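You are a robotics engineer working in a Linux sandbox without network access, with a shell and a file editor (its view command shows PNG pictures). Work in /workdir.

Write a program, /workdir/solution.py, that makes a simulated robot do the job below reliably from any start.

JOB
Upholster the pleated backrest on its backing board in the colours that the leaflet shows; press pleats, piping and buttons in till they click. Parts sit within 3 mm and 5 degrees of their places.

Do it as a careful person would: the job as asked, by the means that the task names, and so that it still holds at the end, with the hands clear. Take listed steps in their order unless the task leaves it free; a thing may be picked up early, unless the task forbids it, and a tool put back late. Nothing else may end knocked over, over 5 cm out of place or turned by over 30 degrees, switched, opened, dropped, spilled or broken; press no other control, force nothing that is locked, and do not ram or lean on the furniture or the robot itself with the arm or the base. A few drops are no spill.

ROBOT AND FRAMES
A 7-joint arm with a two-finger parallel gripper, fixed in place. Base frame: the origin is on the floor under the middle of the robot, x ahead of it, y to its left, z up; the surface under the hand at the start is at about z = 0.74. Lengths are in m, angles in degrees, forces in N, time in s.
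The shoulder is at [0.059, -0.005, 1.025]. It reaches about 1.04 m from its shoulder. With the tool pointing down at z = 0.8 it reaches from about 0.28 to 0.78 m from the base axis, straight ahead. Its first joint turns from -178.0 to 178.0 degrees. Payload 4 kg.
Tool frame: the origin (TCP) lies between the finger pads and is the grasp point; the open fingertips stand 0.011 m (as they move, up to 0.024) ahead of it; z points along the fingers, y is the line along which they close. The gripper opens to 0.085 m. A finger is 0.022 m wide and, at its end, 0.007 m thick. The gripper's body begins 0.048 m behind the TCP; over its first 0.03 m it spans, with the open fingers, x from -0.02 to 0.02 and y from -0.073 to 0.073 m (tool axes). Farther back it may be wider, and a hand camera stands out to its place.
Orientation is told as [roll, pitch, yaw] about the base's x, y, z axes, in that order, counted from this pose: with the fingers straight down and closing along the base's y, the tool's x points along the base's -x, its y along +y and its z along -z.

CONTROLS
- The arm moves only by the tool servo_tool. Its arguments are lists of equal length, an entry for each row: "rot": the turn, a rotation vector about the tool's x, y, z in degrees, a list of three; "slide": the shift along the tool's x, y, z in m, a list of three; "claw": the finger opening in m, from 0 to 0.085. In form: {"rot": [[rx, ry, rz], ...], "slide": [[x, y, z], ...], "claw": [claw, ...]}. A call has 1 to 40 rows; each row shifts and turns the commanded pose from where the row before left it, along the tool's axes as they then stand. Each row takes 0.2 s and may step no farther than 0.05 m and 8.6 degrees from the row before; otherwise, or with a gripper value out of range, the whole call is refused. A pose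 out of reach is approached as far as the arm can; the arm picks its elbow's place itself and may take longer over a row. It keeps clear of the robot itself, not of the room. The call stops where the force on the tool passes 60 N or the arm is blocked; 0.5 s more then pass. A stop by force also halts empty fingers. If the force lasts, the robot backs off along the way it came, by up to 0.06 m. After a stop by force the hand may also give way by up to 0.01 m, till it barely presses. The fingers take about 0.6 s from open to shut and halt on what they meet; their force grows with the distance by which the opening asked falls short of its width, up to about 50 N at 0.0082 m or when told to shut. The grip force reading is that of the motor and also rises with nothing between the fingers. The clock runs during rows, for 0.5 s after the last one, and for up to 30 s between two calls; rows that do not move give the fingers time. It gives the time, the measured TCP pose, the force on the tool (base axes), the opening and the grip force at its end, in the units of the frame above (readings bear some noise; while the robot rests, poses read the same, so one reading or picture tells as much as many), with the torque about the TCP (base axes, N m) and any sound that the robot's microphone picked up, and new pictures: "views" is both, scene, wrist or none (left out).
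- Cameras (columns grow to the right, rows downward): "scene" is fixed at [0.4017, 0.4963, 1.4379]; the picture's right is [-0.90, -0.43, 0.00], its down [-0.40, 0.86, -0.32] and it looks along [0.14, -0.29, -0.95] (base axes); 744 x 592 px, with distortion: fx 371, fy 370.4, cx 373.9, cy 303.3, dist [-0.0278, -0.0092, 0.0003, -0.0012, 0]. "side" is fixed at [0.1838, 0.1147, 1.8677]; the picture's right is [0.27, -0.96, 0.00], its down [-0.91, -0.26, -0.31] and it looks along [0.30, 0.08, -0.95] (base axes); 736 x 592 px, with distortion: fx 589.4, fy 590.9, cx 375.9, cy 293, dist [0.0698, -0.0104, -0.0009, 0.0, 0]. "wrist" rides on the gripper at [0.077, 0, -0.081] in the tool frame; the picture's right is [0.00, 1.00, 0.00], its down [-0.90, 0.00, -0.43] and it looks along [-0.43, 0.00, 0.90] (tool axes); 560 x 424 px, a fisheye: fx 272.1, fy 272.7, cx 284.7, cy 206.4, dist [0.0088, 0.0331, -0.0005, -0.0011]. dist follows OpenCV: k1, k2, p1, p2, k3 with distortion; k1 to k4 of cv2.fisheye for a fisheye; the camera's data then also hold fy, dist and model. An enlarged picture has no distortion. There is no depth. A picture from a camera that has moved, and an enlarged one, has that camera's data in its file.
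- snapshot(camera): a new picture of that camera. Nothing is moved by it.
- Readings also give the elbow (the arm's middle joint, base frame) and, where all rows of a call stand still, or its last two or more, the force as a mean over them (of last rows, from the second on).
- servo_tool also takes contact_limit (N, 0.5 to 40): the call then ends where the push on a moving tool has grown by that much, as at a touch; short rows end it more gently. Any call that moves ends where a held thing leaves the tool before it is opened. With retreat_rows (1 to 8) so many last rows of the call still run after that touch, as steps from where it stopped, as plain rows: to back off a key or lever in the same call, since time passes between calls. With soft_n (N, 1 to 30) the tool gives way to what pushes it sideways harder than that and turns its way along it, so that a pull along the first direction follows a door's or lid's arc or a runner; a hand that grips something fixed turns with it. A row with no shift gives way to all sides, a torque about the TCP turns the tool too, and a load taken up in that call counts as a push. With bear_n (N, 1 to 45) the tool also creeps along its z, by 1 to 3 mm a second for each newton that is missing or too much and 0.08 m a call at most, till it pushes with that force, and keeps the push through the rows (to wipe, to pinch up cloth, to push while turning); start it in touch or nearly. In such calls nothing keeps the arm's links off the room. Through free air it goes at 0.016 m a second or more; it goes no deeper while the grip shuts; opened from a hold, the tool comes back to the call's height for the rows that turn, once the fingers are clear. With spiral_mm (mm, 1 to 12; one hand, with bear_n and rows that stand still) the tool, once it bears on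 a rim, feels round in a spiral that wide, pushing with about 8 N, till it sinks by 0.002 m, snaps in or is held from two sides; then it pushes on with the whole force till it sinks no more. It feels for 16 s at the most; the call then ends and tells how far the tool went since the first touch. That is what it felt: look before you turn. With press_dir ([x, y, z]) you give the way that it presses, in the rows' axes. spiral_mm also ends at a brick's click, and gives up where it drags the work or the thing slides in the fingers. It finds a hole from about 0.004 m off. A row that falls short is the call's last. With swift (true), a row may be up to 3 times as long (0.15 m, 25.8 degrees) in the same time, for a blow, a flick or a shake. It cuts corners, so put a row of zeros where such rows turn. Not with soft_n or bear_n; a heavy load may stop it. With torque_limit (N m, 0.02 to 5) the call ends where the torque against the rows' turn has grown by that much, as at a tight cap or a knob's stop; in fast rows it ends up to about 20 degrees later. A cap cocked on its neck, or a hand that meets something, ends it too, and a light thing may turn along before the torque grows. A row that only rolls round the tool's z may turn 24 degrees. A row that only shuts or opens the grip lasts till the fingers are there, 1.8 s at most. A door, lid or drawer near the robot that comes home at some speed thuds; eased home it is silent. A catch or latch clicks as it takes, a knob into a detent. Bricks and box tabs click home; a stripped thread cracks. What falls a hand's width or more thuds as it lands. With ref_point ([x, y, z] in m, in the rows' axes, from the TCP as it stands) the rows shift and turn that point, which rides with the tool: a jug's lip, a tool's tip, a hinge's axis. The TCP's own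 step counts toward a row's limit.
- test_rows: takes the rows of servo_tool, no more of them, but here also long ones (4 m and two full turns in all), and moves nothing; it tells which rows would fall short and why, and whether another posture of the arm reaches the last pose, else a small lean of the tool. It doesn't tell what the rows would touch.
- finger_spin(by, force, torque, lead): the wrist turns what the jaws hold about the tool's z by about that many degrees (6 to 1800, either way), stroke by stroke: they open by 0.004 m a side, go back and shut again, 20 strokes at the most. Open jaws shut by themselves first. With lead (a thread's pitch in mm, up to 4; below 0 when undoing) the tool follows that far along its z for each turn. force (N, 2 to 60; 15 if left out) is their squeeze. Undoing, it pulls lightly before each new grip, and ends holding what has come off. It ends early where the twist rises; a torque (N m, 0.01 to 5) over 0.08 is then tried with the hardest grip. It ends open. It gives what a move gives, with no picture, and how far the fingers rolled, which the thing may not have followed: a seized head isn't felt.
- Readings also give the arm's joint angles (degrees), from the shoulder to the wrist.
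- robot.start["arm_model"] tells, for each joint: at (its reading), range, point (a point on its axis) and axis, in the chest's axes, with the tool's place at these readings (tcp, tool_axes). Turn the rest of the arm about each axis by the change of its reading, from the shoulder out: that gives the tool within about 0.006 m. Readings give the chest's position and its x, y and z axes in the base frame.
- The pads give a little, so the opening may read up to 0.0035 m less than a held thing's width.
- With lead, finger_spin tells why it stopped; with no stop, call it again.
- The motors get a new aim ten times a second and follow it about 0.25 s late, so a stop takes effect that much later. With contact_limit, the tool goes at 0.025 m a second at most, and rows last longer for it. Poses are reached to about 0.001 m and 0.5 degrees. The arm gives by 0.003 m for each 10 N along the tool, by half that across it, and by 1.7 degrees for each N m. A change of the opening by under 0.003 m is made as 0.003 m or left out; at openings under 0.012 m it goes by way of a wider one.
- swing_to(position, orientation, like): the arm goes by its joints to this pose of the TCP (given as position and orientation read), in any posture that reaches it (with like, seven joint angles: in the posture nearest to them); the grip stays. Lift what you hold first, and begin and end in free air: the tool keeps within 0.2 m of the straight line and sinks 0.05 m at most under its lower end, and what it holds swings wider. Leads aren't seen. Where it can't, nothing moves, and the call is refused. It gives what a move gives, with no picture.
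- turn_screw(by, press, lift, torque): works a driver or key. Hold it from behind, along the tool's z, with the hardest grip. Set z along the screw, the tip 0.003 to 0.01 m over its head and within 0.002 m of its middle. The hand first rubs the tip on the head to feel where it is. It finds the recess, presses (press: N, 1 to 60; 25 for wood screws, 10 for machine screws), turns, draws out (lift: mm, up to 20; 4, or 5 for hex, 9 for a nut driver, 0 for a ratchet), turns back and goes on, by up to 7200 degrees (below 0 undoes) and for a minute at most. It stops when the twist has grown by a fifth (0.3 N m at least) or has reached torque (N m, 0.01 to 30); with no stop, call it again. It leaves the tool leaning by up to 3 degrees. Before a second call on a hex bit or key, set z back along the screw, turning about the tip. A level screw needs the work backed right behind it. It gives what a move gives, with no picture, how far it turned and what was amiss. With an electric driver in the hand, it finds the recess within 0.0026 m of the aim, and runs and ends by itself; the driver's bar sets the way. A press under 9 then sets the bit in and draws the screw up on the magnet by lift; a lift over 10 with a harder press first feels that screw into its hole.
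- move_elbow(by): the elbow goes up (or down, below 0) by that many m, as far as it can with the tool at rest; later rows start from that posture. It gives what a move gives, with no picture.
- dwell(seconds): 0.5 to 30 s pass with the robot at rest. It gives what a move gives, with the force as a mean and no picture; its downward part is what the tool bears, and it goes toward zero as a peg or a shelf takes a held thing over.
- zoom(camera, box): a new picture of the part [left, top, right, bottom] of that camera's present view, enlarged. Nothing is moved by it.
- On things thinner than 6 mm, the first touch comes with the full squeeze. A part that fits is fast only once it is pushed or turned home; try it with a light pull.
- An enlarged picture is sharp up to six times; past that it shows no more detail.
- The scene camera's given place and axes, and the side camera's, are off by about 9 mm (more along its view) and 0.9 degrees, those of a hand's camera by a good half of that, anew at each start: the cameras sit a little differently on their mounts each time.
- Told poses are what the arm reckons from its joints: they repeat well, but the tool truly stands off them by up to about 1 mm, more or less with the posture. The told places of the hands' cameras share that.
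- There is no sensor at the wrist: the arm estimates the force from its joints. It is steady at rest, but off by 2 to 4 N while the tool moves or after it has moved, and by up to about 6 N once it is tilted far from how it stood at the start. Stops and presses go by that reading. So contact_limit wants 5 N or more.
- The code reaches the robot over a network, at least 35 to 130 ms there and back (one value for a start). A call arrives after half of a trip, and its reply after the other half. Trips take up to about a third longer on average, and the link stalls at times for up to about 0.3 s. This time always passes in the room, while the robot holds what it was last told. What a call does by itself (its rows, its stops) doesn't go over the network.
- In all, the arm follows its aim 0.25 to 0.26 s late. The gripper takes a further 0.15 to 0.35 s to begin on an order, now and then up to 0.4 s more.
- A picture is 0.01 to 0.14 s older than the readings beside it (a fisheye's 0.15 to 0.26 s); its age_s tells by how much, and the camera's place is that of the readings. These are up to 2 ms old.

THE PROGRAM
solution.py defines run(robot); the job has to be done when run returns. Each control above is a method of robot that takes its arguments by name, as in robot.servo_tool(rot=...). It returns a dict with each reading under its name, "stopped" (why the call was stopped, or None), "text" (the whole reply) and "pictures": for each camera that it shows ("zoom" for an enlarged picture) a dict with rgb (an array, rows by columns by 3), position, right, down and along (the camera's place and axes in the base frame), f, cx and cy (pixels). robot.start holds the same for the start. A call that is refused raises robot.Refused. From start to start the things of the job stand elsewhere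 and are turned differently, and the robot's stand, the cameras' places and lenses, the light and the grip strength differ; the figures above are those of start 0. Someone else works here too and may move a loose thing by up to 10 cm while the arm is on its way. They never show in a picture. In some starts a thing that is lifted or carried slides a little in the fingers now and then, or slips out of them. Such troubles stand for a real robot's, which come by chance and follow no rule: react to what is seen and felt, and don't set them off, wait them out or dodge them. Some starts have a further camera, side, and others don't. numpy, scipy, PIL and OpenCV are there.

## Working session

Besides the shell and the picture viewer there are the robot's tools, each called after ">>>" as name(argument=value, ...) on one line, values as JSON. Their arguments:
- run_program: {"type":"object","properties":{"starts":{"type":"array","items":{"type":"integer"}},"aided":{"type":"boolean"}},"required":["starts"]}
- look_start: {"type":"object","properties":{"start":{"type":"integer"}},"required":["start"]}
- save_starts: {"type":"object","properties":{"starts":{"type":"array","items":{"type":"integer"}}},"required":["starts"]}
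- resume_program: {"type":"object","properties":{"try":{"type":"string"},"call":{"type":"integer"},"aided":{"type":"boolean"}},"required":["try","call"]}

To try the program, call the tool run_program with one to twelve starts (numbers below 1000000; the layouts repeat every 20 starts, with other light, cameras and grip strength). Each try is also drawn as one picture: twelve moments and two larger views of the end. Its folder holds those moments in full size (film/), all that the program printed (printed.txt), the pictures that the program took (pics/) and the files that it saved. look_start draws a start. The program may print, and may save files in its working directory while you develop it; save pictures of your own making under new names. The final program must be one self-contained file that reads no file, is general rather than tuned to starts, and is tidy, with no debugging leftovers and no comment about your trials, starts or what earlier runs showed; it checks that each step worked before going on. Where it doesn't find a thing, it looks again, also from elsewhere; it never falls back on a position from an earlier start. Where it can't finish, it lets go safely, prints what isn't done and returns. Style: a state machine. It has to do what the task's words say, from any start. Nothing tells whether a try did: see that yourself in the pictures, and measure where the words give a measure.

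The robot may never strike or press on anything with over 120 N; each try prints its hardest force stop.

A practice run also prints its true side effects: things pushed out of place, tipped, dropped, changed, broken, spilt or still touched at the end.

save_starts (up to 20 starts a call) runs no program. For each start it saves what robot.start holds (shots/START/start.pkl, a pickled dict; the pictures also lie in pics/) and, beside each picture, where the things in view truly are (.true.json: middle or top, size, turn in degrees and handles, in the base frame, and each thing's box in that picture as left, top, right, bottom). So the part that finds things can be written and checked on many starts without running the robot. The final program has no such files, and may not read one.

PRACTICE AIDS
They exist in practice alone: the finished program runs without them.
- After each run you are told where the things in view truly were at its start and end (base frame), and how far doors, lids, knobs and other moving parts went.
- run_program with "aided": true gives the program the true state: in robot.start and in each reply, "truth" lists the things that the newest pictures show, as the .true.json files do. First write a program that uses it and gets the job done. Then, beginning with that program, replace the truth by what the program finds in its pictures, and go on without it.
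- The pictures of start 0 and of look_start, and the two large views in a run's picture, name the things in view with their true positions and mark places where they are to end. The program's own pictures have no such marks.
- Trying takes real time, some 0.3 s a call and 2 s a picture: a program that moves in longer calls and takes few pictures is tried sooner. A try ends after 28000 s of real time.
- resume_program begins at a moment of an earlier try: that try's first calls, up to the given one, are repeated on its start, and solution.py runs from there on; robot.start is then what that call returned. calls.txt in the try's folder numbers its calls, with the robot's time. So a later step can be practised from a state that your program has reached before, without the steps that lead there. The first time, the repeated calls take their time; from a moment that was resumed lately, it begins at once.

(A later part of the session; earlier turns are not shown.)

>>> run_program(starts=[0,1,2,3,4,5,6,7,8,9])

```text
start 0: the program ran to its end; ended at 19 s after 18 calls; force stops 0; side effects: none; picture: runs/014_start0/film.png
truly, at the start (base frame, m): vinyl bolster middle [0.716, -0.005, 0.76], turned -44.0 degrees; vinyl bolster middle [0.788, -0.038, 0.76], turned -45.0 degrees; vinyl pleat middle [0.325, 0.224, 0.758], turned -143.0 degrees; vinyl pleat middle [0.406, 0.471, 0.758], turned -45.0 degrees; vinyl pleat middle [0.206, 0.375, 0.758], turned -49.0 degrees; vinyl pleat middle [0.428, 0.363, 0.758], turned -46.0 degrees; vinyl pleat middle [0.282, 0.347, 0.758], turned -45.0 degrees; tufting button middle [0.456, 0.334, 0.747], turned 148.0 degrees; tufting button middle [0.206, 0.47, 0.747], turned 173.0 degrees; tufting button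 middle [0.271, 0.578, 0.744], turned -156.0 degrees; tufting button middle [0.243, 0.51, 0.747], turned 124.0 degrees; tufting button middle [0.375, 0.635, 0.748], turned 152.0 degrees; tufting button middle [0.426, 0.559, 0.747], turned -24.0 degrees; piping strip middle [0.861, -0.25, 0.746], turned 127.0 degrees; piping strip middle [0.829, -0.065, 0.749], turned 135.0 degrees; piping strip middle [0.809, -0.181, 0.762], turned -45.0 degrees
truly, at the end (base frame, m): vinyl bolster middle [0.716, -0.005, 0.76], turned -44.0 degrees; vinyl bolster middle [0.788, -0.038, 0.76], turned -45.0 degrees; vinyl pleat middle [0.325, 0.224, 0.758], turned -143.0 degrees; vinyl pleat middle [0.406, 0.471, 0.758], turned -45.0 degrees; vinyl pleat middle [0.206, 0.375, 0.758], turned -49.0 degrees; vinyl pleat middle [0.428, 0.363, 0.758], turned -46.0 degrees; vinyl pleat middle [0.282, 0.347, 0.758], turned -45.0 degrees; tufting button middle [0.456, 0.334, 0.747], turned 148.0 degrees; tufting button middle [0.206, 0.47, 0.747], turned 173.0 degrees; tufting button middle [0.271, 0.578, 0.744], turned -156.0 degrees; tufting button middle [0.243, 0.51, 0.747], turned 124.0 degrees; tufting button middle [0.375, 0.635, 0.748], turned 152.0 degrees; tufting button middle [0.426, 0.559, 0.747], turned -24.0 degrees; piping strip middle [0.861, -0.25, 0.746], turned 127.0 degrees; piping strip middle [0.829, -0.065, 0.749], turned 135.0 degrees; piping strip middle [0.809, -0.181, 0.762], turned -45.0 degrees

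start 1: the program ran to its end; ended at 21 s after 18 calls; force stops 0; side effects: none; picture: runs/014_start1/film.png
truly, at the start (base frame, m): vinyl bolster middle [0.44, -0.443, 0.76], turned -90.0 degrees; vinyl bolster middle [0.445, -0.537, 0.76], turned -89.0 degrees; vinyl pleat middle [0.321, -0.187, 0.758], turned -15.0 degrees; vinyl pleat middle [0.553, 0.09, 0.758], turned -90.0 degrees; vinyl pleat middle [0.395, 0.176, 0.758], turned -90.0 degrees; vinyl pleat middle [0.57, 0.016, 0.758], turned -90.0 degrees; vinyl pleat middle [0.373, 0.102, 0.758], turned -86.0 degrees; tufting button middle [0.346, 0.22, 0.747], turned -105.0 degrees; tufting button middle [0.432, -0.007, 0.747], turned 141.0 degrees; tufting button middle [0.359, 0.009, 0.747], turned 126.0 degrees; tufting button middle [0.554, 0.134, 0.748], turned -22.0 degrees; tufting button middle [0.429, 0.237, 0.748], turned -163.0 degrees; tufting button middle [0.685, 0.237, 0.747], turned 118.0 degrees; piping strip middle [0.551, -0.722, 0.746], turned -101.0 degrees; piping strip middle [0.566, -0.606, 0.762], turned -90.0 degrees; piping strip middle [0.349, -0.724, 0.746], turned -49.0 degrees
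truly, at the end (base frame, m): vinyl bolster middle [0.44, -0.443, 0.76], turned -90.0 degrees; vinyl bolster middle [0.445, -0.537, 0.76], turned -89.0 degrees; vinyl pleat middle [0.321, -0.187, 0.758], turned -15.0 degrees; vinyl pleat middle [0.553, 0.09, 0.758], turned -90.0 degrees; vinyl pleat middle [0.395, 0.176, 0.758], turned -90.0 degrees; vinyl pleat middle [0.57, 0.016, 0.758], turned -90.0 degrees; vinyl pleat middle [0.373, 0.102, 0.758], turned -86.0 degrees; tufting button middle [0.346, 0.22, 0.747], turned -105.0 degrees; tufting button middle [0.432, -0.007, 0.747], turned 141.0 degrees; tufting button middle [0.359, 0.009, 0.747], turned 126.0 degrees; tufting button middle [0.554, 0.134, 0.748], turned -22.0 degrees; tufting button middle [0.429, 0.237, 0.748], turned -163.0 degrees; tufting button middle [0.685, 0.237, 0.747], turned 118.0 degrees; piping strip middle [0.551, -0.722, 0.746], turned -101.0 degrees; piping strip middle [0.566, -0.606, 0.762], turned -90.0 degrees; piping strip middle [0.349, -0.724, 0.746], turned -49.0 degrees

start 2: the program ran to its end; ended at 21 s after 18 calls; force stops 0; side effects: none; picture: runs/014_start2/film.png
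truly, at the start (base frame, m): vinyl bolster middle [0.651, 0.088, 0.76], turned -43.0 degrees; vinyl bolster middle [0.739, 0.065, 0.76], turned -46.0 degrees; vinyl pleat middle [0.267, 0.371, 0.758], turned -45.0 degrees; vinyl pleat middle [0.332, 0.535, 0.758], turned -53.0 degrees; vinyl pleat middle [0.112, 0.52, 0.758], turned 138.0 degrees; vinyl pleat middle [0.392, 0.485, 0.758], turned -45.0 degrees; vinyl pleat middle [0.211, 0.418, 0.758], turned -45.0 degrees; tufting button middle [0.111, 0.398, 0.747], turned -59.0 degrees; tufting button middle [0.231, 0.25, 0.747], turned -75.0 degrees; tufting button middle [0.461, 0.555, 0.747], turned -50.0 degrees; tufting button middle [0.299, 0.296, 0.754], turned 127.0 degrees; tufting button middle [0.471, 0.473, 0.748], turned 110.0 degrees; tufting button middle [0.16, 0.47, 0.748], turned 13.0 degrees; piping strip middle [0.768, -0.228, 0.746], turned -116.0 degrees; piping strip middle [0.875, -0.069, 0.746], turned 160.0 degrees; piping strip middle [0.738, -0.11, 0.762], turned -45.0 degrees
truly, at the end (base frame, m): vinyl bolster middle [0.651, 0.088, 0.76], turned -43.0 degrees; vinyl bolster middle [0.739, 0.065, 0.76], turned -46.0 degrees; vinyl pleat middle [0.267, 0.371, 0.758], turned -45.0 degrees; vinyl pleat middle [0.332, 0.535, 0.758], turned -53.0 degrees; vinyl pleat middle [0.112, 0.52, 0.758], turned 138.0 degrees; vinyl pleat middle [0.392, 0.485, 0.758], turned -45.0 degrees; vinyl pleat middle [0.211, 0.418, 0.758], turned -45.0 degrees; tufting button middle [0.111, 0.398, 0.747], turned -59.0 degrees; tufting button middle [0.231, 0.25, 0.747], turned -75.0 degrees; tufting button middle [0.461, 0.555, 0.747], turned -50.0 degrees; tufting button middle [0.299, 0.296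, 0.754], turned 127.0 degrees; tufting button middle [0.471, 0.473, 0.748], turned 110.0 degrees; tufting button middle [0.16, 0.47, 0.748], turned 13.0 degrees; piping strip middle [0.768, -0.228, 0.746], turned -116.0 degrees; piping strip middle [0.875, -0.069, 0.746], turned 160.0 degrees; piping strip middle [0.738, -0.11, 0.762], turned -45.0 degrees

start 3: the program ran to its end; ended at 22 s after 18 calls; force stops 0; side effects: none; picture: runs/014_start3/film.png
truly, at the start (base frame, m): vinyl bolster middle [0.563, 0.144, 0.76], turned -44.0 degrees; vinyl bolster middle [0.649, 0.116, 0.76], turned -50.0 degrees; vinyl pleat middle [0.198, 0.412, 0.758], turned -40.0 degrees; vinyl pleat middle [0.264, 0.612, 0.758], turned -45.0 degrees; vinyl pleat middle [0.078, 0.542, 0.758], turned 136.0 degrees; vinyl pleat middle [0.335, 0.593, 0.758], turned -46.0 degrees; vinyl pleat middle [0.141, 0.474, 0.758], turned -32.0 degrees; tufting button middle [0.008, 0.548, 0.747], turned -73.0 degrees; tufting button middle [0.268, 0.704, 0.748], turned 116.0 degrees; tufting button middle [0.258, 0.79, 0.748], turned -87.0 degrees; tufting button middle [0.197, 0.784, 0.745], turned -177.0 degrees; tufting button middle [0.313, 0.488, 0.748], turned -139.0 degrees; tufting button middle [0.126, 0.644, 0.747], turned 178.0 degrees; piping strip middle [0.636, -0.008, 0.762], turned -45.0 degrees; piping strip middle [0.758, 0.113, 0.762], turned -45.0 degrees; piping strip middle [0.731, -0.047, 0.749], turned -45.0 degrees
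truly, at the end (base frame, m): vinyl bolster middle [0.563, 0.144, 0.76], turned -44.0 degrees; vinyl bolster middle [0.649, 0.116, 0.76], turned -50.0 degrees; vinyl pleat middle [0.198, 0.412, 0.758], turned -40.0 degrees; vinyl pleat middle [0.264, 0.612, 0.758], turned -45.0 degrees; vinyl pleat middle [0.078, 0.542, 0.758], turned 136.0 degrees; vinyl pleat middle [0.335, 0.593, 0.758], turned -46.0 degrees; vinyl pleat middle [0.141, 0.474, 0.758], turned -32.0 degrees; tufting button middle [0.008, 0.548, 0.747], turned -73.0 degrees; tufting button middle [0.268, 0.704, 0.748], turned 116.0 degrees; tufting button middle [0.258, 0.79, 0.748], turned -87.0 degrees; tufting button middle [0.197, 0.784, 0.745], turned -177.0 degrees; tufting button middle [0.313, 0.488, 0.748], turned -139.0 degrees; tufting button middle [0.126, 0.644, 0.747], turned 178.0 degrees; piping strip middle [0.636, -0.008, 0.762], turned -45.0 degrees; piping strip middle [0.758, 0.113, 0.762], turned -45.0 degrees; piping strip middle [0.731, -0.047, 0.749], turned -45.0 degrees

start 4: the program ran to its end; ended at 21 s after 18 calls; force stops 0; side effects: none; picture: runs/014_start4/film.png
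truly, at the start (base frame, m): vinyl bolster middle [0.452, -0.259, 0.76], turned -92.0 degrees; vinyl bolster middle [0.469, -0.34, 0.76], turned -91.0 degrees; vinyl pleat middle [0.314, 0.097, 0.758], turned 168.0 degrees; vinyl pleat middle [0.578, 0.297, 0.758], turned -107.0 degrees; vinyl pleat middle [0.395, 0.376, 0.758], turned -90.0 degrees; vinyl pleat middle [0.57, 0.216, 0.758], turned -90.0 degrees; vinyl pleat middle [0.365, 0.303, 0.758], turned -85.0 degrees; tufting button middle [0.552, 0.462, 0.746], turned 87.0 degrees; tufting button middle [0.468, 0.427, 0.747], turned 137.0 degrees; tufting button middle [0.651, 0.382, 0.747], turned -61.0 degrees; tufting button middle [0.404, 0.245, 0.747], turned 120.0 degrees; tufting button middle [0.421, 0.186, 0.748], turned 123.0 degrees; tufting button middle [0.623, 0.176, 0.75], turned 108.0 degrees; piping strip middle [0.394, -0.548, 0.746], turned -104.0 degrees; piping strip middle [0.566, -0.406, 0.762], turned -90.0 degrees; piping strip middle [0.611, -0.537, 0.746], turned -89.0 degrees
truly, at the end (base frame, m): vinyl bolster middle [0.452, -0.259, 0.76], turned -92.0 degrees; vinyl bolster middle [0.469, -0.34, 0.76], turned -91.0 degrees; vinyl pleat middle [0.314, 0.097, 0.758], turned 168.0 degrees; vinyl pleat middle [0.578, 0.297, 0.758], turned -107.0 degrees; vinyl pleat middle [0.395, 0.376, 0.758], turned -90.0 degrees; vinyl pleat middle [0.57, 0.216, 0.758], turned -90.0 degrees; vinyl pleat middle [0.365, 0.303, 0.758], turned -85.0 degrees; tufting button middle [0.552, 0.462, 0.746], turned 87.0 degrees; tufting button middle [0.468, 0.427, 0.747], turned 137.0 degrees; tufting button middle [0.651, 0.382, 0.747], turned -61.0 degrees; tufting button middle [0.404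, 0.245, 0.747], turned 120.0 degrees; tufting button middle [0.421, 0.186, 0.748], turned 123.0 degrees; tufting button middle [0.623, 0.176, 0.75], turned 108.0 degrees; piping strip middle [0.394, -0.548, 0.746], turned -104.0 degrees; piping strip middle [0.566, -0.406, 0.762], turned -90.0 degrees; piping strip middle [0.611, -0.537, 0.746], turned -89.0 degrees

start 5: the program ran to its end; ended at 25 s after 18 calls; force stops 0; side effects: none; picture: runs/014_start5/film.png
truly, at the start (base frame, m): vinyl bolster middle [0.449, -0.245, 0.76], turned -87.0 degrees; vinyl bolster middle [0.463, -0.321, 0.76], turned -90.0 degrees; vinyl pleat middle [0.373, 0.221, 0.758], turned -98.0 degrees; vinyl pleat middle [0.591, 0.29, 0.758], turned -92.0 degrees; vinyl pleat middle [0.395, 0.376, 0.758], turned -90.0 degrees; vinyl pleat middle [0.57, 0.216, 0.758], turned -90.0 degrees; vinyl pleat middle [0.395, 0.296, 0.758], turned -90.0 degrees; tufting button middle [0.525, 0.448, 0.747], turned 42.0 degrees; tufting button middle [0.3, 0.372, 0.747], turned 112.0 degrees; tufting button middle [0.569, 0.371, 0.772], turned 43.0 degrees; tufting button middle [0.492, 0.161, 0.753], turned 61.0 degrees; tufting button middle [0.383, 0.432, 0.747], turned 171.0 degrees; tufting button middle [0.656, 0.375, 0.748], turned 72.0 degrees; piping strip middle [0.679, -0.398, 0.746], turned -7.0 degrees; piping strip middle [0.388, -0.51, 0.746], turned -78.0 degrees; piping strip middle [0.605, -0.534, 0.746], turned 94.0 degrees
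truly, at the end (base frame, m): vinyl bolster middle [0.449, -0.245, 0.76], turned -87.0 degrees; vinyl bolster middle [0.463, -0.321, 0.76], turned -90.0 degrees; vinyl pleat middle [0.373, 0.221, 0.758], turned -98.0 degrees; vinyl pleat middle [0.591, 0.29, 0.758], turned -92.0 degrees; vinyl pleat middle [0.395, 0.376, 0.758], turned -90.0 degrees; vinyl pleat middle [0.57, 0.216, 0.758], turned -90.0 degrees; vinyl pleat middle [0.395, 0.296, 0.758], turned -90.0 degrees; tufting button middle [0.525, 0.448, 0.747], turned 42.0 degrees; tufting button middle [0.3, 0.372, 0.747], turned 112.0 degrees; tufting button middle [0.569, 0.371, 0.772], turned 43.0 degrees; tufting button middle [0.492, 0.161, 0.753], turned 61.0 degrees; tufting button middle [0.383, 0.432, 0.747], turned 171.0 degrees; tufting button middle [0.656, 0.375, 0.748], turned 72.0 degrees; piping strip middle [0.679, -0.398, 0.746], turned -7.0 degrees; piping strip middle [0.388, -0.51, 0.746], turned -78.0 degrees; piping strip middle [0.605, -0.534, 0.746], turned 94.0 degrees

start 6: the program ran to its end; ended at 21 s after 18 calls; force stops 0; side effects: none; picture: runs/014_start6/film.png
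truly, at the start (base frame, m): vinyl bolster middle [0.511, -0.31, 0.76], turned -87.0 degrees; vinyl bolster middle [0.516, -0.387, 0.76], turned -89.0 degrees; vinyl pleat middle [0.425, 0.159, 0.758], turned -75.0 degrees; vinyl pleat middle [0.623, 0.256, 0.758], turned -86.0 degrees; vinyl pleat middle [0.429, 0.318, 0.758], turned -92.0 degrees; vinyl pleat middle [0.616, 0.146, 0.758], turned -93.0 degrees; vinyl pleat middle [0.445, 0.246, 0.758], turned -90.0 degrees; tufting button middle [0.587, 0.39, 0.747], turned 125.0 degrees; tufting button middle [0.741, 0.183, 0.747], turned 151.0 degrees; tufting button middle [0.66, 0.391, 0.747], turned 34.0 degrees; tufting button middle [0.456, 0.404, 0.746], turned 24.0 degrees; tufting button middle [0.71, 0.381, 0.748], turned -161.0 degrees; tufting button middle [0.543, 0.373, 0.747], turned 121.0 degrees; piping strip middle [0.444, -0.456, 0.762], turned -90.0 degrees; piping strip middle [0.616, -0.456, 0.762], turned -90.0 degrees; piping strip middle [0.582, -0.523, 0.756], turned -93.0 degrees
truly, at the end (base frame, m): vinyl bolster middle [0.511, -0.31, 0.76], turned -87.0 degrees; vinyl bolster middle [0.516, -0.387, 0.76], turned -89.0 degrees; vinyl pleat middle [0.425, 0.159, 0.758], turned -75.0 degrees; vinyl pleat middle [0.623, 0.256, 0.758], turned -86.0 degrees; vinyl pleat middle [0.429, 0.318, 0.758], turned -92.0 degrees; vinyl pleat middle [0.616, 0.146, 0.758], turned -93.0 degrees; vinyl pleat middle [0.445, 0.246, 0.758], turned -90.0 degrees; tufting button middle [0.587, 0.39, 0.747], turned 125.0 degrees; tufting button middle [0.741, 0.183, 0.747], turned 151.0 degrees; tufting button middle [0.66, 0.391, 0.747], turned 34.0 degrees; tufting button middle [0.456, 0.404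, 0.746], turned 24.0 degrees; tufting button middle [0.71, 0.381, 0.748], turned -161.0 degrees; tufting button middle [0.543, 0.373, 0.747], turned 121.0 degrees; piping strip middle [0.444, -0.456, 0.762], turned -90.0 degrees; piping strip middle [0.616, -0.456, 0.762], turned -90.0 degrees; piping strip middle [0.582, -0.523, 0.756], turned -93.0 degrees

start 7: the program ran to its end; ended at 21 s after 18 calls; force stops 0; side effects: none; picture: runs/014_start7/film.png
truly, at the start (base frame, m): vinyl bolster middle [0.468, -0.253, 0.76], turned -88.0 degrees; vinyl bolster middle [0.492, -0.348, 0.76], turned -91.0 degrees; vinyl pleat middle [0.322, 0.083, 0.758], turned -15.0 degrees; vinyl pleat middle [0.587, 0.287, 0.758], turned -85.0 degrees; vinyl pleat middle [0.362, 0.394, 0.758], turned -95.0 degrees; vinyl pleat middle [0.57, 0.216, 0.758], turned -90.0 degrees; vinyl pleat middle [0.403, 0.319, 0.758], turned -88.0 degrees; tufting button middle [0.294, 0.31, 0.747], turned 164.0 degrees; tufting button middle [0.666, 0.424, 0.748], turned -33.0 degrees; tufting button middle [0.528, 0.151, 0.754], turned 61.0 degrees; tufting button middle [0.519, 0.451, 0.747], turned 178.0 degrees; tufting button middle [0.362, 0.219, 0.747], turned 146.0 degrees; tufting button middle [0.543, 0.334, 0.748], turned -15.0 degrees; piping strip middle [0.346, -0.535, 0.746], turned -116.0 degrees; piping strip middle [0.566, -0.406, 0.762], turned -90.0 degrees; piping strip middle [0.394, -0.45, 0.762], turned -90.0 degrees
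truly, at the end (base frame, m): vinyl bolster middle [0.468, -0.253, 0.76], turned -88.0 degrees; vinyl bolster middle [0.492, -0.348, 0.76], turned -91.0 degrees; vinyl pleat middle [0.322, 0.083, 0.758], turned -15.0 degrees; vinyl pleat middle [0.587, 0.287, 0.758], turned -85.0 degrees; vinyl pleat middle [0.362, 0.394, 0.758], turned -95.0 degrees; vinyl pleat middle [0.57, 0.216, 0.758], turned -90.0 degrees; vinyl pleat middle [0.403, 0.319, 0.758], turned -88.0 degrees; tufting button middle [0.294, 0.31, 0.747], turned 164.0 degrees; tufting button middle [0.666, 0.424, 0.748], turned -33.0 degrees; tufting button middle [0.528, 0.151, 0.754], turned 61.0 degrees; tufting button middle [0.519, 0.451, 0.747], turned 178.0 degrees; tufting button middle [0.362, 0.219, 0.747], turned 146.0 degrees; tufting button middle [0.543, 0.334, 0.748], turned -15.0 degrees; piping strip middle [0.346, -0.535, 0.746], turned -116.0 degrees; piping strip middle [0.566, -0.406, 0.762], turned -90.0 degrees; piping strip middle [0.394, -0.45, 0.762], turned -90.0 degrees

start 8: the program ran to its end; ended at 24 s after 18 calls; force stops 0; side effects: none; picture: runs/014_start8/film.png
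truly, at the start (base frame, m): vinyl bolster middle [0.467, -0.442, 0.76], turned -90.0 degrees; vinyl bolster middle [0.455, -0.549, 0.76], turned -89.0 degrees; vinyl pleat middle [0.392, 0.012, 0.758], turned -108.0 degrees; vinyl pleat middle [0.601, 0.103, 0.758], turned -98.0 degrees; vinyl pleat middle [0.383, 0.171, 0.758], turned -88.0 degrees; vinyl pleat middle [0.57, 0.016, 0.758], turned -90.0 degrees; vinyl pleat middle [0.405, 0.102, 0.758], turned -86.0 degrees; tufting button middle [0.347, 0.238, 0.747], turned 145.0 degrees; tufting button middle [0.665, 0.236, 0.747], turned -138.0 degrees; tufting button middle [0.608, 0.243, 0.747], turned 51.0 degrees; tufting button middle [0.524, -0.04, 0.748], turned -172.0 degrees; tufting button middle [0.496, 0.184, 0.748], turned -75.0 degrees; tufting button middle [0.685, 0.019, 0.747], turned -55.0 degrees; piping strip middle [0.394, -0.606, 0.762], turned -90.0 degrees; piping strip middle [0.659, -0.546, 0.749], turned 0.0 degrees; piping strip middle [0.362, -0.711, 0.748], turned -90.0 degrees
truly, at the end (base frame, m): vinyl bolster middle [0.467, -0.442, 0.76], turned -90.0 degrees; vinyl bolster middle [0.455, -0.549, 0.76], turned -89.0 degrees; vinyl pleat middle [0.392, 0.012, 0.758], turned -108.0 degrees; vinyl pleat middle [0.601, 0.103, 0.758], turned -98.0 degrees; vinyl pleat middle [0.383, 0.171, 0.758], turned -88.0 degrees; vinyl pleat middle [0.57, 0.016, 0.758], turned -90.0 degrees; vinyl pleat middle [0.405, 0.102, 0.758], turned -86.0 degrees; tufting button middle [0.347, 0.238, 0.747], turned 145.0 degrees; tufting button middle [0.665, 0.236, 0.747], turned -138.0 degrees; tufting button middle [0.608, 0.243, 0.747], turned 51.0 degrees; tufting button middle [0.524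, -0.04, 0.748], turned -172.0 degrees; tufting button middle [0.496, 0.184, 0.748], turned -75.0 degrees; tufting button middle [0.685, 0.019, 0.747], turned -55.0 degrees; piping strip middle [0.394, -0.606, 0.762], turned -90.0 degrees; piping strip middle [0.659, -0.546, 0.749], turned 0.0 degrees; piping strip middle [0.362, -0.711, 0.748], turned -90.0 degrees

start 9: the program ran to its end; ended at 22 s after 18 calls; force stops 0; side effects: none; picture: runs/014_start9/film.png
truly, at the start (base frame, m): vinyl bolster middle [0.479, -0.151, 0.76], turned -86.0 degrees; vinyl bolster middle [0.507, -0.23, 0.76], turned -89.0 degrees; vinyl pleat middle [0.365, 0.274, 0.758], turned 113.0 degrees; vinyl pleat middle [0.557, 0.419, 0.758], turned -86.0 degrees; vinyl pleat middle [0.377, 0.473, 0.758], turned -89.0 degrees; vinyl pleat middle [0.573, 0.344, 0.758], turned -94.0 degrees; vinyl pleat middle [0.392, 0.369, 0.758], turned -92.0 degrees; tufting button middle [0.521, 0.546, 0.747], turned 156.0 degrees; tufting button middle [0.546, 0.276, 0.747], turned 97.0 degrees; tufting button middle [0.664, 0.488, 0.748], turned 75.0 degrees; tufting button middle [0.323, 0.525, 0.748], turned -19.0 degrees; tufting button middle [0.586, 0.538, 0.747], turned 53.0 degrees; tufting button middle [0.483, 0.259, 0.747], turned 117.0 degrees; piping strip middle [0.394, -0.306, 0.762], turned -90.0 degrees; piping strip middle [0.566, -0.306, 0.762], turned -90.0 degrees; piping strip middle [0.389, -0.412, 0.746], turned 77.0 degrees
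truly, at the end (base frame, m): vinyl bolster middle [0.479, -0.151, 0.76], turned -86.0 degrees; vinyl bolster middle [0.507, -0.23, 0.76], turned -89.0 degrees; vinyl pleat middle [0.365, 0.274, 0.758], turned 113.0 degrees; vinyl pleat middle [0.557, 0.419, 0.758], turned -86.0 degrees; vinyl pleat middle [0.377, 0.473, 0.758], turned -89.0 degrees; vinyl pleat middle [0.573, 0.344, 0.758], turned -94.0 degrees; vinyl pleat middle [0.392, 0.369, 0.758], turned -92.0 degrees; tufting button middle [0.521, 0.546, 0.747], turned 156.0 degrees; tufting button middle [0.546, 0.276, 0.747], turned 97.0 degrees; tufting button middle [0.664, 0.488, 0.748], turned 75.0 degrees; tufting button middle [0.323, 0.525, 0.748], turned -19.0 degrees; tufting button middle [0.586, 0.538, 0.747], turned 53.0 degrees; tufting button middle [0.483, 0.259, 0.747], turned 117.0 degrees; piping strip middle [0.394, -0.306, 0.762], turned -90.0 degrees; piping strip middle [0.566, -0.306, 0.762], turned -90.0 degrees; piping strip middle [0.389, -0.412, 0.746], turned 77.0 degrees
```

>>> run_program(starts=[10,11,12,13,14,15,16,17,18,19])

```text
start 10: the program ran to its end; ended at 26 s after 18 calls; force stops 0; side effects: none; picture: runs/015_start10/film.png
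truly, at the start (base frame, m): vinyl bolster middle [0.514, -0.392, 0.76], turned 80.0 degrees; vinyl bolster middle [0.55, -0.492, 0.76], turned -88.0 degrees; vinyl pleat middle [0.458, 0.076, 0.758], turned -97.0 degrees; vinyl pleat middle [0.633, 0.167, 0.758], turned -90.0 degrees; vinyl pleat middle [0.416, 0.216, 0.758], turned -89.0 degrees; vinyl pleat middle [0.629, 0.086, 0.758], turned -91.0 degrees; vinyl pleat middle [0.445, 0.146, 0.758], turned -90.0 degrees; tufting button middle [0.417, 0.286, 0.748], turned -106.0 degrees; tufting button middle [0.488, 0.298, 0.747], turned 107.0 degrees; tufting button middle [0.665, 0.262, 0.772], turned -90.0 degrees; tufting button middle [0.318, -0.069, 0.742], turned -173.0 degrees; tufting button middle [0.416, 0.001, 0.754], turned 132.0 degrees; tufting button middle [0.646, 0.301, 0.747], turned 168.0 degrees; piping strip middle [0.491, -0.675, 0.746], turned 89.0 degrees; piping strip middle [0.616, -0.556, 0.762], turned -90.0 degrees; piping strip middle [0.357, -0.654, 0.746], turned -153.0 degrees
truly, at the end (base frame, m): vinyl bolster middle [0.514, -0.392, 0.76], turned 80.0 degrees; vinyl bolster middle [0.55, -0.492, 0.76], turned -88.0 degrees; vinyl pleat middle [0.458, 0.076, 0.758], turned -97.0 degrees; vinyl pleat middle [0.633, 0.167, 0.758], turned -90.0 degrees; vinyl pleat middle [0.416, 0.216, 0.758], turned -89.0 degrees; vinyl pleat middle [0.629, 0.086, 0.758], turned -91.0 degrees; vinyl pleat middle [0.445, 0.146, 0.758], turned -90.0 degrees; tufting button middle [0.417, 0.286, 0.748], turned -106.0 degrees; tufting button middle [0.488, 0.298, 0.747], turned 107.0 degrees; tufting button middle [0.665, 0.262, 0.772], turned -90.0 degrees; tufting button middle [0.318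, -0.069, 0.742], turned -173.0 degrees; tufting button middle [0.416, 0.001, 0.754], turned 132.0 degrees; tufting button middle [0.646, 0.301, 0.747], turned 168.0 degrees; piping strip middle [0.491, -0.675, 0.746], turned 89.0 degrees; piping strip middle [0.616, -0.556, 0.762], turned -90.0 degrees; piping strip middle [0.357, -0.654, 0.746], turned -153.0 degrees

start 11: the program ran to its end; ended at 21 s after 18 calls; force stops 0; side effects: none; picture: runs/015_start11/film.png
truly, at the start (base frame, m): vinyl bolster middle [0.7, 0.0, 0.76], turned -51.0 degrees; vinyl bolster middle [0.788, -0.038, 0.76], turned -45.0 degrees; vinyl pleat middle [0.318, 0.291, 0.758], turned -51.0 degrees; vinyl pleat middle [0.39, 0.465, 0.758], turned -49.0 degrees; vinyl pleat middle [0.226, 0.404, 0.758], turned -45.0 degrees; vinyl pleat middle [0.446, 0.401, 0.758], turned -37.0 degrees; vinyl pleat middle [0.258, 0.337, 0.758], turned 133.0 degrees; tufting button middle [0.226, 0.489, 0.747], turned -72.0 degrees; tufting button middle [0.248, 0.535, 0.747], turned 156.0 degrees; tufting button middle [0.371, 0.661, 0.746], turned 65.0 degrees; tufting button middle [0.362, 0.137, 0.748], turned -148.0 degrees; tufting button middle [0.161, 0.406, 0.748], turned 44.0 degrees; tufting button middle [0.423, 0.575, 0.748], turned 124.0 degrees; piping strip middle [0.961, -0.128, 0.746], turned 100.0 degrees; piping strip middle [0.899, -0.028, 0.762], turned -45.0 degrees; piping strip middle [0.826, -0.265, 0.746], turned 103.0 degrees
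truly, at the end (base frame, m): vinyl bolster middle [0.7, 0.0, 0.76], turned -51.0 degrees; vinyl bolster middle [0.788, -0.038, 0.76], turned -45.0 degrees; vinyl pleat middle [0.318, 0.291, 0.758], turned -51.0 degrees; vinyl pleat middle [0.39, 0.465, 0.758], turned -49.0 degrees; vinyl pleat middle [0.226, 0.404, 0.758], turned -45.0 degrees; vinyl pleat middle [0.446, 0.401, 0.758], turned -37.0 degrees; vinyl pleat middle [0.258, 0.337, 0.758], turned 133.0 degrees; tufting button middle [0.226, 0.489, 0.747], turned -72.0 degrees; tufting button middle [0.248, 0.535, 0.747], turned 156.0 degrees; tufting button middle [0.371, 0.661, 0.746], turned 65.0 degrees; tufting button middle [0.362, 0.137, 0.748], turned -148.0 degrees; tufting button middle [0.161, 0.406, 0.748], turned 44.0 degrees; tufting button middle [0.423, 0.575, 0.748], turned 124.0 degrees; piping strip middle [0.961, -0.128, 0.746], turned 100.0 degrees; piping strip middle [0.899, -0.028, 0.762], turned -45.0 degrees; piping strip middle [0.826, -0.265, 0.746], turned 103.0 degrees

start 12: the program ran to its end; ended at 25 s after 18 calls; force stops 0; side effects: none; picture: runs/015_start12/film.png
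truly, at the start (base frame, m): vinyl bolster middle [0.499, -0.2, 0.76], turned -89.0 degrees; vinyl bolster middle [0.491, -0.29, 0.76], turned 88.0 degrees; vinyl pleat middle [0.393, 0.21, 0.758], turned -179.0 degrees; vinyl pleat middle [0.649, 0.337, 0.758], turned -84.0 degrees; vinyl pleat middle [0.471, 0.44, 0.758], turned -105.0 degrees; vinyl pleat middle [0.62, 0.266, 0.758], turned -90.0 degrees; vinyl pleat middle [0.478, 0.34, 0.758], turned -82.0 degrees; tufting button middle [0.787, 0.482, 0.747], turned 58.0 degrees; tufting button middle [0.658, 0.213, 0.747], turned 22.0 degrees; tufting button middle [0.634, 0.391, 0.747], turned 132.0 degrees; tufting button middle [0.575, 0.422, 0.772], turned -90.0 degrees; tufting button middle [0.363, 0.495, 0.748], turned 109.0 degrees; tufting button middle [0.535, 0.192, 0.754], turned 37.0 degrees; piping strip middle [0.444, -0.356, 0.762], turned -90.0 degrees; piping strip middle [0.704, -0.322, 0.746], turned -152.0 degrees; piping strip middle [0.667, -0.478, 0.746], turned 125.0 degrees
truly, at the end (base frame, m): vinyl bolster middle [0.499, -0.2, 0.76], turned -89.0 degrees; vinyl bolster middle [0.491, -0.29, 0.76], turned 88.0 degrees; vinyl pleat middle [0.393, 0.21, 0.758], turned -179.0 degrees; vinyl pleat middle [0.649, 0.337, 0.758], turned -84.0 degrees; vinyl pleat middle [0.471, 0.44, 0.758], turned -105.0 degrees; vinyl pleat middle [0.62, 0.266, 0.758], turned -90.0 degrees; vinyl pleat middle [0.478, 0.34, 0.758], turned -82.0 degrees; tufting button middle [0.787, 0.482, 0.747], turned 58.0 degrees; tufting button middle [0.658, 0.213, 0.747], turned 22.0 degrees; tufting button middle [0.634, 0.391, 0.747], turned 132.0 degrees; tufting button middle [0.575, 0.422, 0.772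], turned -90.0 degrees; tufting button middle [0.363, 0.495, 0.748], turned 109.0 degrees; tufting button middle [0.535, 0.192, 0.754], turned 37.0 degrees; piping strip middle [0.444, -0.356, 0.762], turned -90.0 degrees; piping strip middle [0.704, -0.322, 0.746], turned -152.0 degrees; piping strip middle [0.667, -0.478, 0.746], turned 125.0 degrees

start 13: the program ran to its end; ended at 19 s after 18 calls; force stops 0; side effects: none; picture: runs/015_start13/film.png
truly, at the start (base frame, m): vinyl bolster middle [0.137, -0.495, 0.76], turned -130.0 degrees; vinyl bolster middle [0.097, -0.572, 0.76], turned -137.0 degrees; vinyl pleat middle [0.329, -0.13, 0.758], turned 123.0 degrees; vinyl pleat middle [0.609, -0.181, 0.758], turned -132.0 degrees; vinyl pleat middle [0.545, -0.013, 0.758], turned -135.0 degrees; vinyl pleat middle [0.556, -0.25, 0.758], turned -135.0 degrees; vinyl pleat middle [0.46, -0.029, 0.758], turned 54.0 degrees; tufting button middle [0.466, -0.193, 0.747], turned 69.0 degrees; tufting button middle [0.445, -0.138, 0.747], turned 123.0 degrees; tufting button middle [0.749, -0.175, 0.747], turned -93.0 degrees; tufting button middle [0.546, 0.071, 0.747], turned 12.0 degrees; tufting button middle [0.659, -0.316, 0.748], turned 169.0 degrees; tufting button middle [0.632, -0.003, 0.747], turned 49.0 degrees; piping strip middle [-0.008, -0.566, 0.762], turned -135.0 degrees; piping strip middle [0.113, -0.687, 0.762], turned -135.0 degrees; piping strip middle [0.035, -0.803, 0.746], turned -102.0 degrees
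truly, at the end (base frame, m): vinyl bolster middle [0.137, -0.495, 0.76], turned -130.0 degrees; vinyl bolster middle [0.097, -0.572, 0.76], turned -137.0 degrees; vinyl pleat middle [0.329, -0.13, 0.758], turned 123.0 degrees; vinyl pleat middle [0.609, -0.181, 0.758], turned -132.0 degrees; vinyl pleat middle [0.545, -0.013, 0.758], turned -135.0 degrees; vinyl pleat middle [0.556, -0.25, 0.758], turned -135.0 degrees; vinyl pleat middle [0.46, -0.029, 0.758], turned 54.0 degrees; tufting button middle [0.466, -0.193, 0.747], turned 69.0 degrees; tufting button middle [0.445, -0.138, 0.747], turned 123.0 degrees; tufting button middle [0.749, -0.175, 0.747], turned -93.0 degrees; tufting button middle [0.546, 0.071, 0.747], turned 12.0 degrees; tufting button middle [0.659, -0.316, 0.748], turned 169.0 degrees; tufting button middle [0.632, -0.003, 0.747], turned 49.0 degrees; piping strip middle [-0.008, -0.566, 0.762], turned -135.0 degrees; piping strip middle [0.113, -0.687, 0.762], turned -135.0 degrees; piping strip middle [0.035, -0.803, 0.746], turned -102.0 degrees

start 14: the program ran to its end; ended at 23 s after 18 calls; force stops 0; side effects: none; picture: runs/015_start14/film.png
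truly, at the start (base frame, m): vinyl bolster middle [0.645, 0.086, 0.76], turned -50.0 degrees; vinyl bolster middle [0.692, -0.003, 0.76], turned -44.0 degrees; vinyl pleat middle [0.284, 0.348, 0.758], turned -33.0 degrees; vinyl pleat middle [0.337, 0.522, 0.758], turned -48.0 degrees; vinyl pleat middle [0.159, 0.477, 0.758], turned -58.0 degrees; vinyl pleat middle [0.392, 0.485, 0.758], turned -45.0 degrees; vinyl pleat middle [0.213, 0.409, 0.758], turned -47.0 degrees; tufting button middle [0.206, 0.636, 0.747], turned 138.0 degrees; tufting button middle [0.42, 0.409, 0.755], turned 94.0 degrees; tufting button middle [0.472, 0.485, 0.747], turned -50.0 degrees; tufting button middle [0.249, 0.564, 0.772], turned -45.0 degrees; tufting button middle [0.466, 0.587, 0.747], turned 64.0 degrees; tufting button middle [0.297, 0.751, 0.743], turned 130.0 degrees; piping strip middle [0.707, -0.079, 0.762], turned -45.0 degrees; piping strip middle [0.884, -0.079, 0.746], turned -56.0 degrees; piping strip middle [0.754, -0.183, 0.746], turned -41.0 degrees
truly, at the end (base frame, m): vinyl bolster middle [0.645, 0.086, 0.76], turned -50.0 degrees; vinyl bolster middle [0.692, -0.003, 0.76], turned -44.0 degrees; vinyl pleat middle [0.284, 0.348, 0.758], turned -33.0 degrees; vinyl pleat middle [0.337, 0.522, 0.758], turned -48.0 degrees; vinyl pleat middle [0.159, 0.477, 0.758], turned -58.0 degrees; vinyl pleat middle [0.392, 0.485, 0.758], turned -45.0 degrees; vinyl pleat middle [0.213, 0.409, 0.758], turned -47.0 degrees; tufting button middle [0.206, 0.636, 0.747], turned 138.0 degrees; tufting button middle [0.42, 0.409, 0.755], turned 94.0 degrees; tufting button middle [0.472, 0.485, 0.747], turned -50.0 degrees; tufting button middle [0.249, 0.564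, 0.772], turned -45.0 degrees; tufting button middle [0.466, 0.587, 0.747], turned 64.0 degrees; tufting button middle [0.297, 0.751, 0.743], turned 130.0 degrees; piping strip middle [0.707, -0.079, 0.762], turned -45.0 degrees; piping strip middle [0.884, -0.079, 0.746], turned -56.0 degrees; piping strip middle [0.754, -0.183, 0.746], turned -41.0 degrees

start 15: the program ran to its end; ended at 21 s after 18 calls; force stops 0; side effects: none; picture: runs/015_start15/film.png
truly, at the start (base frame, m): vinyl bolster middle [0.554, -0.24, 0.76], turned -89.0 degrees; vinyl bolster middle [0.603, -0.335, 0.76], turned -87.0 degrees; vinyl pleat middle [0.417, 0.168, 0.758], turned 169.0 degrees; vinyl pleat middle [0.684, 0.285, 0.758], turned -87.0 degrees; vinyl pleat middle [0.522, 0.372, 0.758], turned 91.0 degrees; vinyl pleat middle [0.67, 0.216, 0.758], turned -90.0 degrees; vinyl pleat middle [0.501, 0.309, 0.758], turned -90.0 degrees; tufting button middle [0.535, 0.23, 0.747], turned 119.0 degrees; tufting button middle [0.492, 0.435, 0.747], turned -153.0 degrees; tufting button middle [0.561, 0.44, 0.747], turned 54.0 degrees; tufting button middle [0.546, 0.16, 0.748], turned 167.0 degrees; tufting button middle [0.795, 0.433, 0.747], turned 45.0 degrees; tufting button middle [0.619, 0.345, 0.747], turned -124.0 degrees; piping strip middle [0.528, -0.509, 0.746], turned 64.0 degrees; piping strip middle [0.716, -0.529, 0.746], turned 87.0 degrees; piping strip middle [0.404, -0.476, 0.748], turned -166.0 degrees
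truly, at the end (base frame, m): vinyl bolster middle [0.554, -0.24, 0.76], turned -89.0 degrees; vinyl bolster middle [0.603, -0.335, 0.76], turned -87.0 degrees; vinyl pleat middle [0.417, 0.168, 0.758], turned 169.0 degrees; vinyl pleat middle [0.684, 0.285, 0.758], turned -87.0 degrees; vinyl pleat middle [0.522, 0.372, 0.758], turned 91.0 degrees; vinyl pleat middle [0.67, 0.216, 0.758], turned -90.0 degrees; vinyl pleat middle [0.501, 0.309, 0.758], turned -90.0 degrees; tufting button middle [0.535, 0.23, 0.747], turned 119.0 degrees; tufting button middle [0.492, 0.435, 0.747], turned -153.0 degrees; tufting button middle [0.561, 0.44, 0.747], turned 54.0 degrees; tufting button middle [0.546, 0.16, 0.748], turned 167.0 degrees; tufting button middle [0.795, 0.433, 0.747], turned 45.0 degrees; tufting button middle [0.619, 0.345, 0.747], turned -124.0 degrees; piping strip middle [0.528, -0.509, 0.746], turned 64.0 degrees; piping strip middle [0.716, -0.529, 0.746], turned 87.0 degrees; piping strip middle [0.404, -0.476, 0.748], turned -166.0 degrees

start 16: the program ran to its end; ended at 28 s after 19 calls; force stops 0; side effects: none; picture: runs/015_start16/film.png
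truly, at the start (base frame, m): vinyl bolster middle [0.644, 0.085, 0.76], turned -45.0 degrees; vinyl bolster middle [0.748, 0.06, 0.76], turned -45.0 degrees; vinyl pleat middle [0.263, 0.372, 0.758], turned -48.0 degrees; vinyl pleat middle [0.355, 0.558, 0.758], turned -42.0 degrees; vinyl pleat middle [0.136, 0.497, 0.758], turned 178.0 degrees; vinyl pleat middle [0.387, 0.493, 0.758], turned -45.0 degrees; vinyl pleat middle [0.187, 0.39, 0.758], turned -44.0 degrees; tufting button middle [0.246, 0.685, 0.747], turned 169.0 degrees; tufting button middle [0.32, 0.681, 0.747], turned 172.0 degrees; tufting button middle [0.18, 0.621, 0.747], turned 151.0 degrees; tufting button middle [0.424, 0.43, 0.753], turned -179.0 degrees; tufting button middle [0.231, 0.543, 0.748], turned 145.0 degrees; tufting button middle [0.313, 0.627, 0.772], turned -45.0 degrees; piping strip middle [0.82, -0.168, 0.746], turned 140.0 degrees; piping strip middle [0.829, 0.043, 0.762], turned -45.0 degrees; piping strip middle [0.738, -0.11, 0.762], turned -45.0 degrees
truly, at the end (base frame, m): vinyl bolster middle [0.644, 0.085, 0.76], turned -45.0 degrees; vinyl bolster middle [0.748, 0.06, 0.76], turned -45.0 degrees; vinyl pleat middle [0.263, 0.372, 0.758], turned -48.0 degrees; vinyl pleat middle [0.355, 0.558, 0.758], turned -42.0 degrees; vinyl pleat middle [0.136, 0.497, 0.758], turned 178.0 degrees; vinyl pleat middle [0.387, 0.493, 0.758], turned -45.0 degrees; vinyl pleat middle [0.187, 0.39, 0.758], turned -44.0 degrees; tufting button middle [0.246, 0.685, 0.747], turned 169.0 degrees; tufting button middle [0.32, 0.681, 0.747], turned 172.0 degrees; tufting button middle [0.18, 0.621, 0.747], turned 151.0 degrees; tufting button middle [0.424, 0.43, 0.753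], turned -179.0 degrees; tufting button middle [0.231, 0.543, 0.748], turned 145.0 degrees; tufting button middle [0.313, 0.627, 0.772], turned -45.0 degrees; piping strip middle [0.82, -0.168, 0.746], turned 140.0 degrees; piping strip middle [0.829, 0.043, 0.762], turned -45.0 degrees; piping strip middle [0.738, -0.11, 0.762], turned -45.0 degrees

start 17: the program ran to its end; ended at 21 s after 18 calls; force stops 0; side effects: none; picture: runs/015_start17/film.png
truly, at the start (base frame, m): vinyl bolster middle [0.478, -0.343, 0.76], turned -91.0 degrees; vinyl bolster middle [0.476, -0.441, 0.76], turned -92.0 degrees; vinyl pleat middle [0.407, 0.131, 0.758], turned -88.0 degrees; vinyl pleat middle [0.59, 0.194, 0.758], turned -90.0 degrees; vinyl pleat middle [0.4, 0.311, 0.758], turned 61.0 degrees; vinyl pleat middle [0.57, 0.116, 0.758], turned -90.0 degrees; vinyl pleat middle [0.369, 0.2, 0.758], turned -92.0 degrees; tufting button middle [0.525, 0.312, 0.772], turned -90.0 degrees; tufting button middle [0.301, 0.285, 0.747], turned -137.0 degrees; tufting button middle [0.655, 0.282, 0.747], turned -162.0 degrees; tufting button middle [0.443, 0.044, 0.754], turned 37.0 degrees; tufting button middle [0.57, 0.272, 0.772], turned -90.0 degrees; tufting button middle [0.661, 0.345, 0.748], turned 39.0 degrees; piping strip middle [0.394, -0.506, 0.762], turned -90.0 degrees; piping strip middle [0.566, -0.506, 0.762], turned -90.0 degrees; piping strip middle [0.419, -0.631, 0.746], turned 93.0 degrees
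truly, at the end (base frame, m): vinyl bolster middle [0.478, -0.343, 0.76], turned -91.0 degrees; vinyl bolster middle [0.476, -0.441, 0.76], turned -92.0 degrees; vinyl pleat middle [0.407, 0.131, 0.758], turned -88.0 degrees; vinyl pleat middle [0.59, 0.194, 0.758], turned -90.0 degrees; vinyl pleat middle [0.4, 0.311, 0.758], turned 61.0 degrees; vinyl pleat middle [0.57, 0.116, 0.758], turned -90.0 degrees; vinyl pleat middle [0.369, 0.2, 0.758], turned -92.0 degrees; tufting button middle [0.525, 0.312, 0.772], turned -90.0 degrees; tufting button middle [0.301, 0.285, 0.747], turned -137.0 degrees; tufting button middle [0.655, 0.282, 0.747], turned -162.0 degrees; tufting button middle [0.443, 0.044, 0.754], turned 37.0 degrees; tufting button middle [0.57, 0.272, 0.772], turned -90.0 degrees; tufting button middle [0.661, 0.345, 0.748], turned 39.0 degrees; piping strip middle [0.394, -0.506, 0.762], turned -90.0 degrees; piping strip middle [0.566, -0.506, 0.762], turned -90.0 degrees; piping strip middle [0.419, -0.631, 0.746], turned 93.0 degrees
no calibration

start 18: the program ran to its end; ended at 20 s after 18 calls; force stops 0; side effects: none; picture: runs/015_start18/film.png
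truly, at the start (base frame, m): vinyl bolster middle [0.581, 0.167, 0.76], turned -47.0 degrees; vinyl bolster middle [0.649, 0.119, 0.76], turned -49.0 degrees; vinyl pleat middle [0.196, 0.441, 0.758], turned -42.0 degrees; vinyl pleat middle [0.25, 0.616, 0.758], turned -45.0 degrees; vinyl pleat middle [0.061, 0.529, 0.758], turned -55.0 degrees; vinyl pleat middle [0.31, 0.554, 0.758], turned -47.0 degrees; vinyl pleat middle [0.121, 0.46, 0.758], turned -48.0 degrees; tufting button middle [0.398, 0.666, 0.747], turned 147.0 degrees; tufting button middle [0.327, 0.488, 0.747], turned 149.0 degrees; tufting button middle [0.14, 0.603, 0.748], turned -49.0 degrees; tufting button middle [0.198, 0.347, 0.748], turned 86.0 degrees; tufting button middle [0.253, 0.737, 0.748], turned -76.0 degrees; tufting button middle [0.152, 0.707, 0.747], turned 103.0 degrees; piping strip middle [0.636, -0.008, 0.762], turned -45.0 degrees; piping strip middle [0.76, -0.077, 0.746], turned 143.0 degrees; piping strip middle [0.863, 0.066, 0.746], turned 127.0 degrees
truly, at the end (base frame, m): vinyl bolster middle [0.581, 0.167, 0.76], turned -47.0 degrees; vinyl bolster middle [0.649, 0.119, 0.76], turned -49.0 degrees; vinyl pleat middle [0.196, 0.441, 0.758], turned -42.0 degrees; vinyl pleat middle [0.25, 0.616, 0.758], turned -45.0 degrees; vinyl pleat middle [0.061, 0.529, 0.758], turned -55.0 degrees; vinyl pleat middle [0.31, 0.554, 0.758], turned -47.0 degrees; vinyl pleat middle [0.121, 0.46, 0.758], turned -48.0 degrees; tufting button middle [0.398, 0.666, 0.747], turned 147.0 degrees; tufting button middle [0.327, 0.488, 0.747], turned 149.0 degrees; tufting button middle [0.14, 0.603, 0.748], turned -49.0 degrees; tufting button middle [0.198, 0.347, 0.748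], turned 86.0 degrees; tufting button middle [0.253, 0.737, 0.748], turned -76.0 degrees; tufting button middle [0.152, 0.707, 0.747], turned 103.0 degrees; piping strip middle [0.636, -0.008, 0.762], turned -45.0 degrees; piping strip middle [0.76, -0.077, 0.746], turned 143.0 degrees; piping strip middle [0.863, 0.066, 0.746], turned 127.0 degrees
no calibration

start 19: the program ran to its end; ended at 19 s after 18 calls; force stops 0; side effects: none; picture: runs/015_start19/film.png
truly, at the start (base frame, m): vinyl bolster middle [0.156, -0.498, 0.76], turned -138.0 degrees; vinyl bolster middle [0.091, -0.564, 0.76], turned -137.0 degrees; vinyl pleat middle [0.423, -0.114, 0.758], turned -134.0 degrees; vinyl pleat middle [0.596, -0.19, 0.758], turned -134.0 degrees; vinyl pleat middle [0.534, 0.009, 0.758], turned -139.0 degrees; vinyl pleat middle [0.537, -0.225, 0.758], turned -136.0 degrees; vinyl pleat middle [0.491, -0.059, 0.758], turned -131.0 degrees; tufting button middle [0.711, -0.07, 0.747], turned 47.0 degrees; tufting button middle [0.786, -0.162, 0.747], turned -51.0 degrees; tufting button middle [0.81, -0.188, 0.747], turned 76.0 degrees; tufting button middle [0.423, -0.215, 0.754], turned -6.0 degrees; tufting button middle [0.64, -0.32, 0.748], turned -119.0 degrees; tufting button middle [0.629, -0.145, 0.748], turned 108.0 degrees; piping strip middle [-0.008, -0.566, 0.762], turned -135.0 degrees; piping strip middle [0.22, -0.716, 0.746], turned 136.0 degrees; piping strip middle [0.027, -0.765, 0.746], turned -97.0 degrees
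truly, at the end (base frame, m): vinyl bolster middle [0.156, -0.498, 0.76], turned -138.0 degrees; vinyl bolster middle [0.091, -0.564, 0.76], turned -137.0 degrees; vinyl pleat middle [0.423, -0.114, 0.758], turned -134.0 degrees; vinyl pleat middle [0.596, -0.19, 0.758], turned -134.0 degrees; vinyl pleat middle [0.534, 0.009, 0.758], turned -139.0 degrees; vinyl pleat middle [0.537, -0.225, 0.758], turned -136.0 degrees; vinyl pleat middle [0.491, -0.059, 0.758], turned -131.0 degrees; tufting button middle [0.711, -0.07, 0.747], turned 47.0 degrees; tufting button middle [0.786, -0.162, 0.747], turned -51.0 degrees; tufting button middle [0.81, -0.188, 0.747], turned 76.0 degrees; tufting button middle [0.423, -0.215, 0.754], turned -6.0 degrees; tufting button middle [0.64, -0.32, 0.748], turned -119.0 degrees; tufting button middle [0.629, -0.145, 0.748], turned 108.0 degrees; piping strip middle [-0.008, -0.566, 0.762], turned -135.0 degrees; piping strip middle [0.22, -0.716, 0.746], turned 136.0 degrees; piping strip middle [0.027, -0.765, 0.746], turned -97.0 degrees
```

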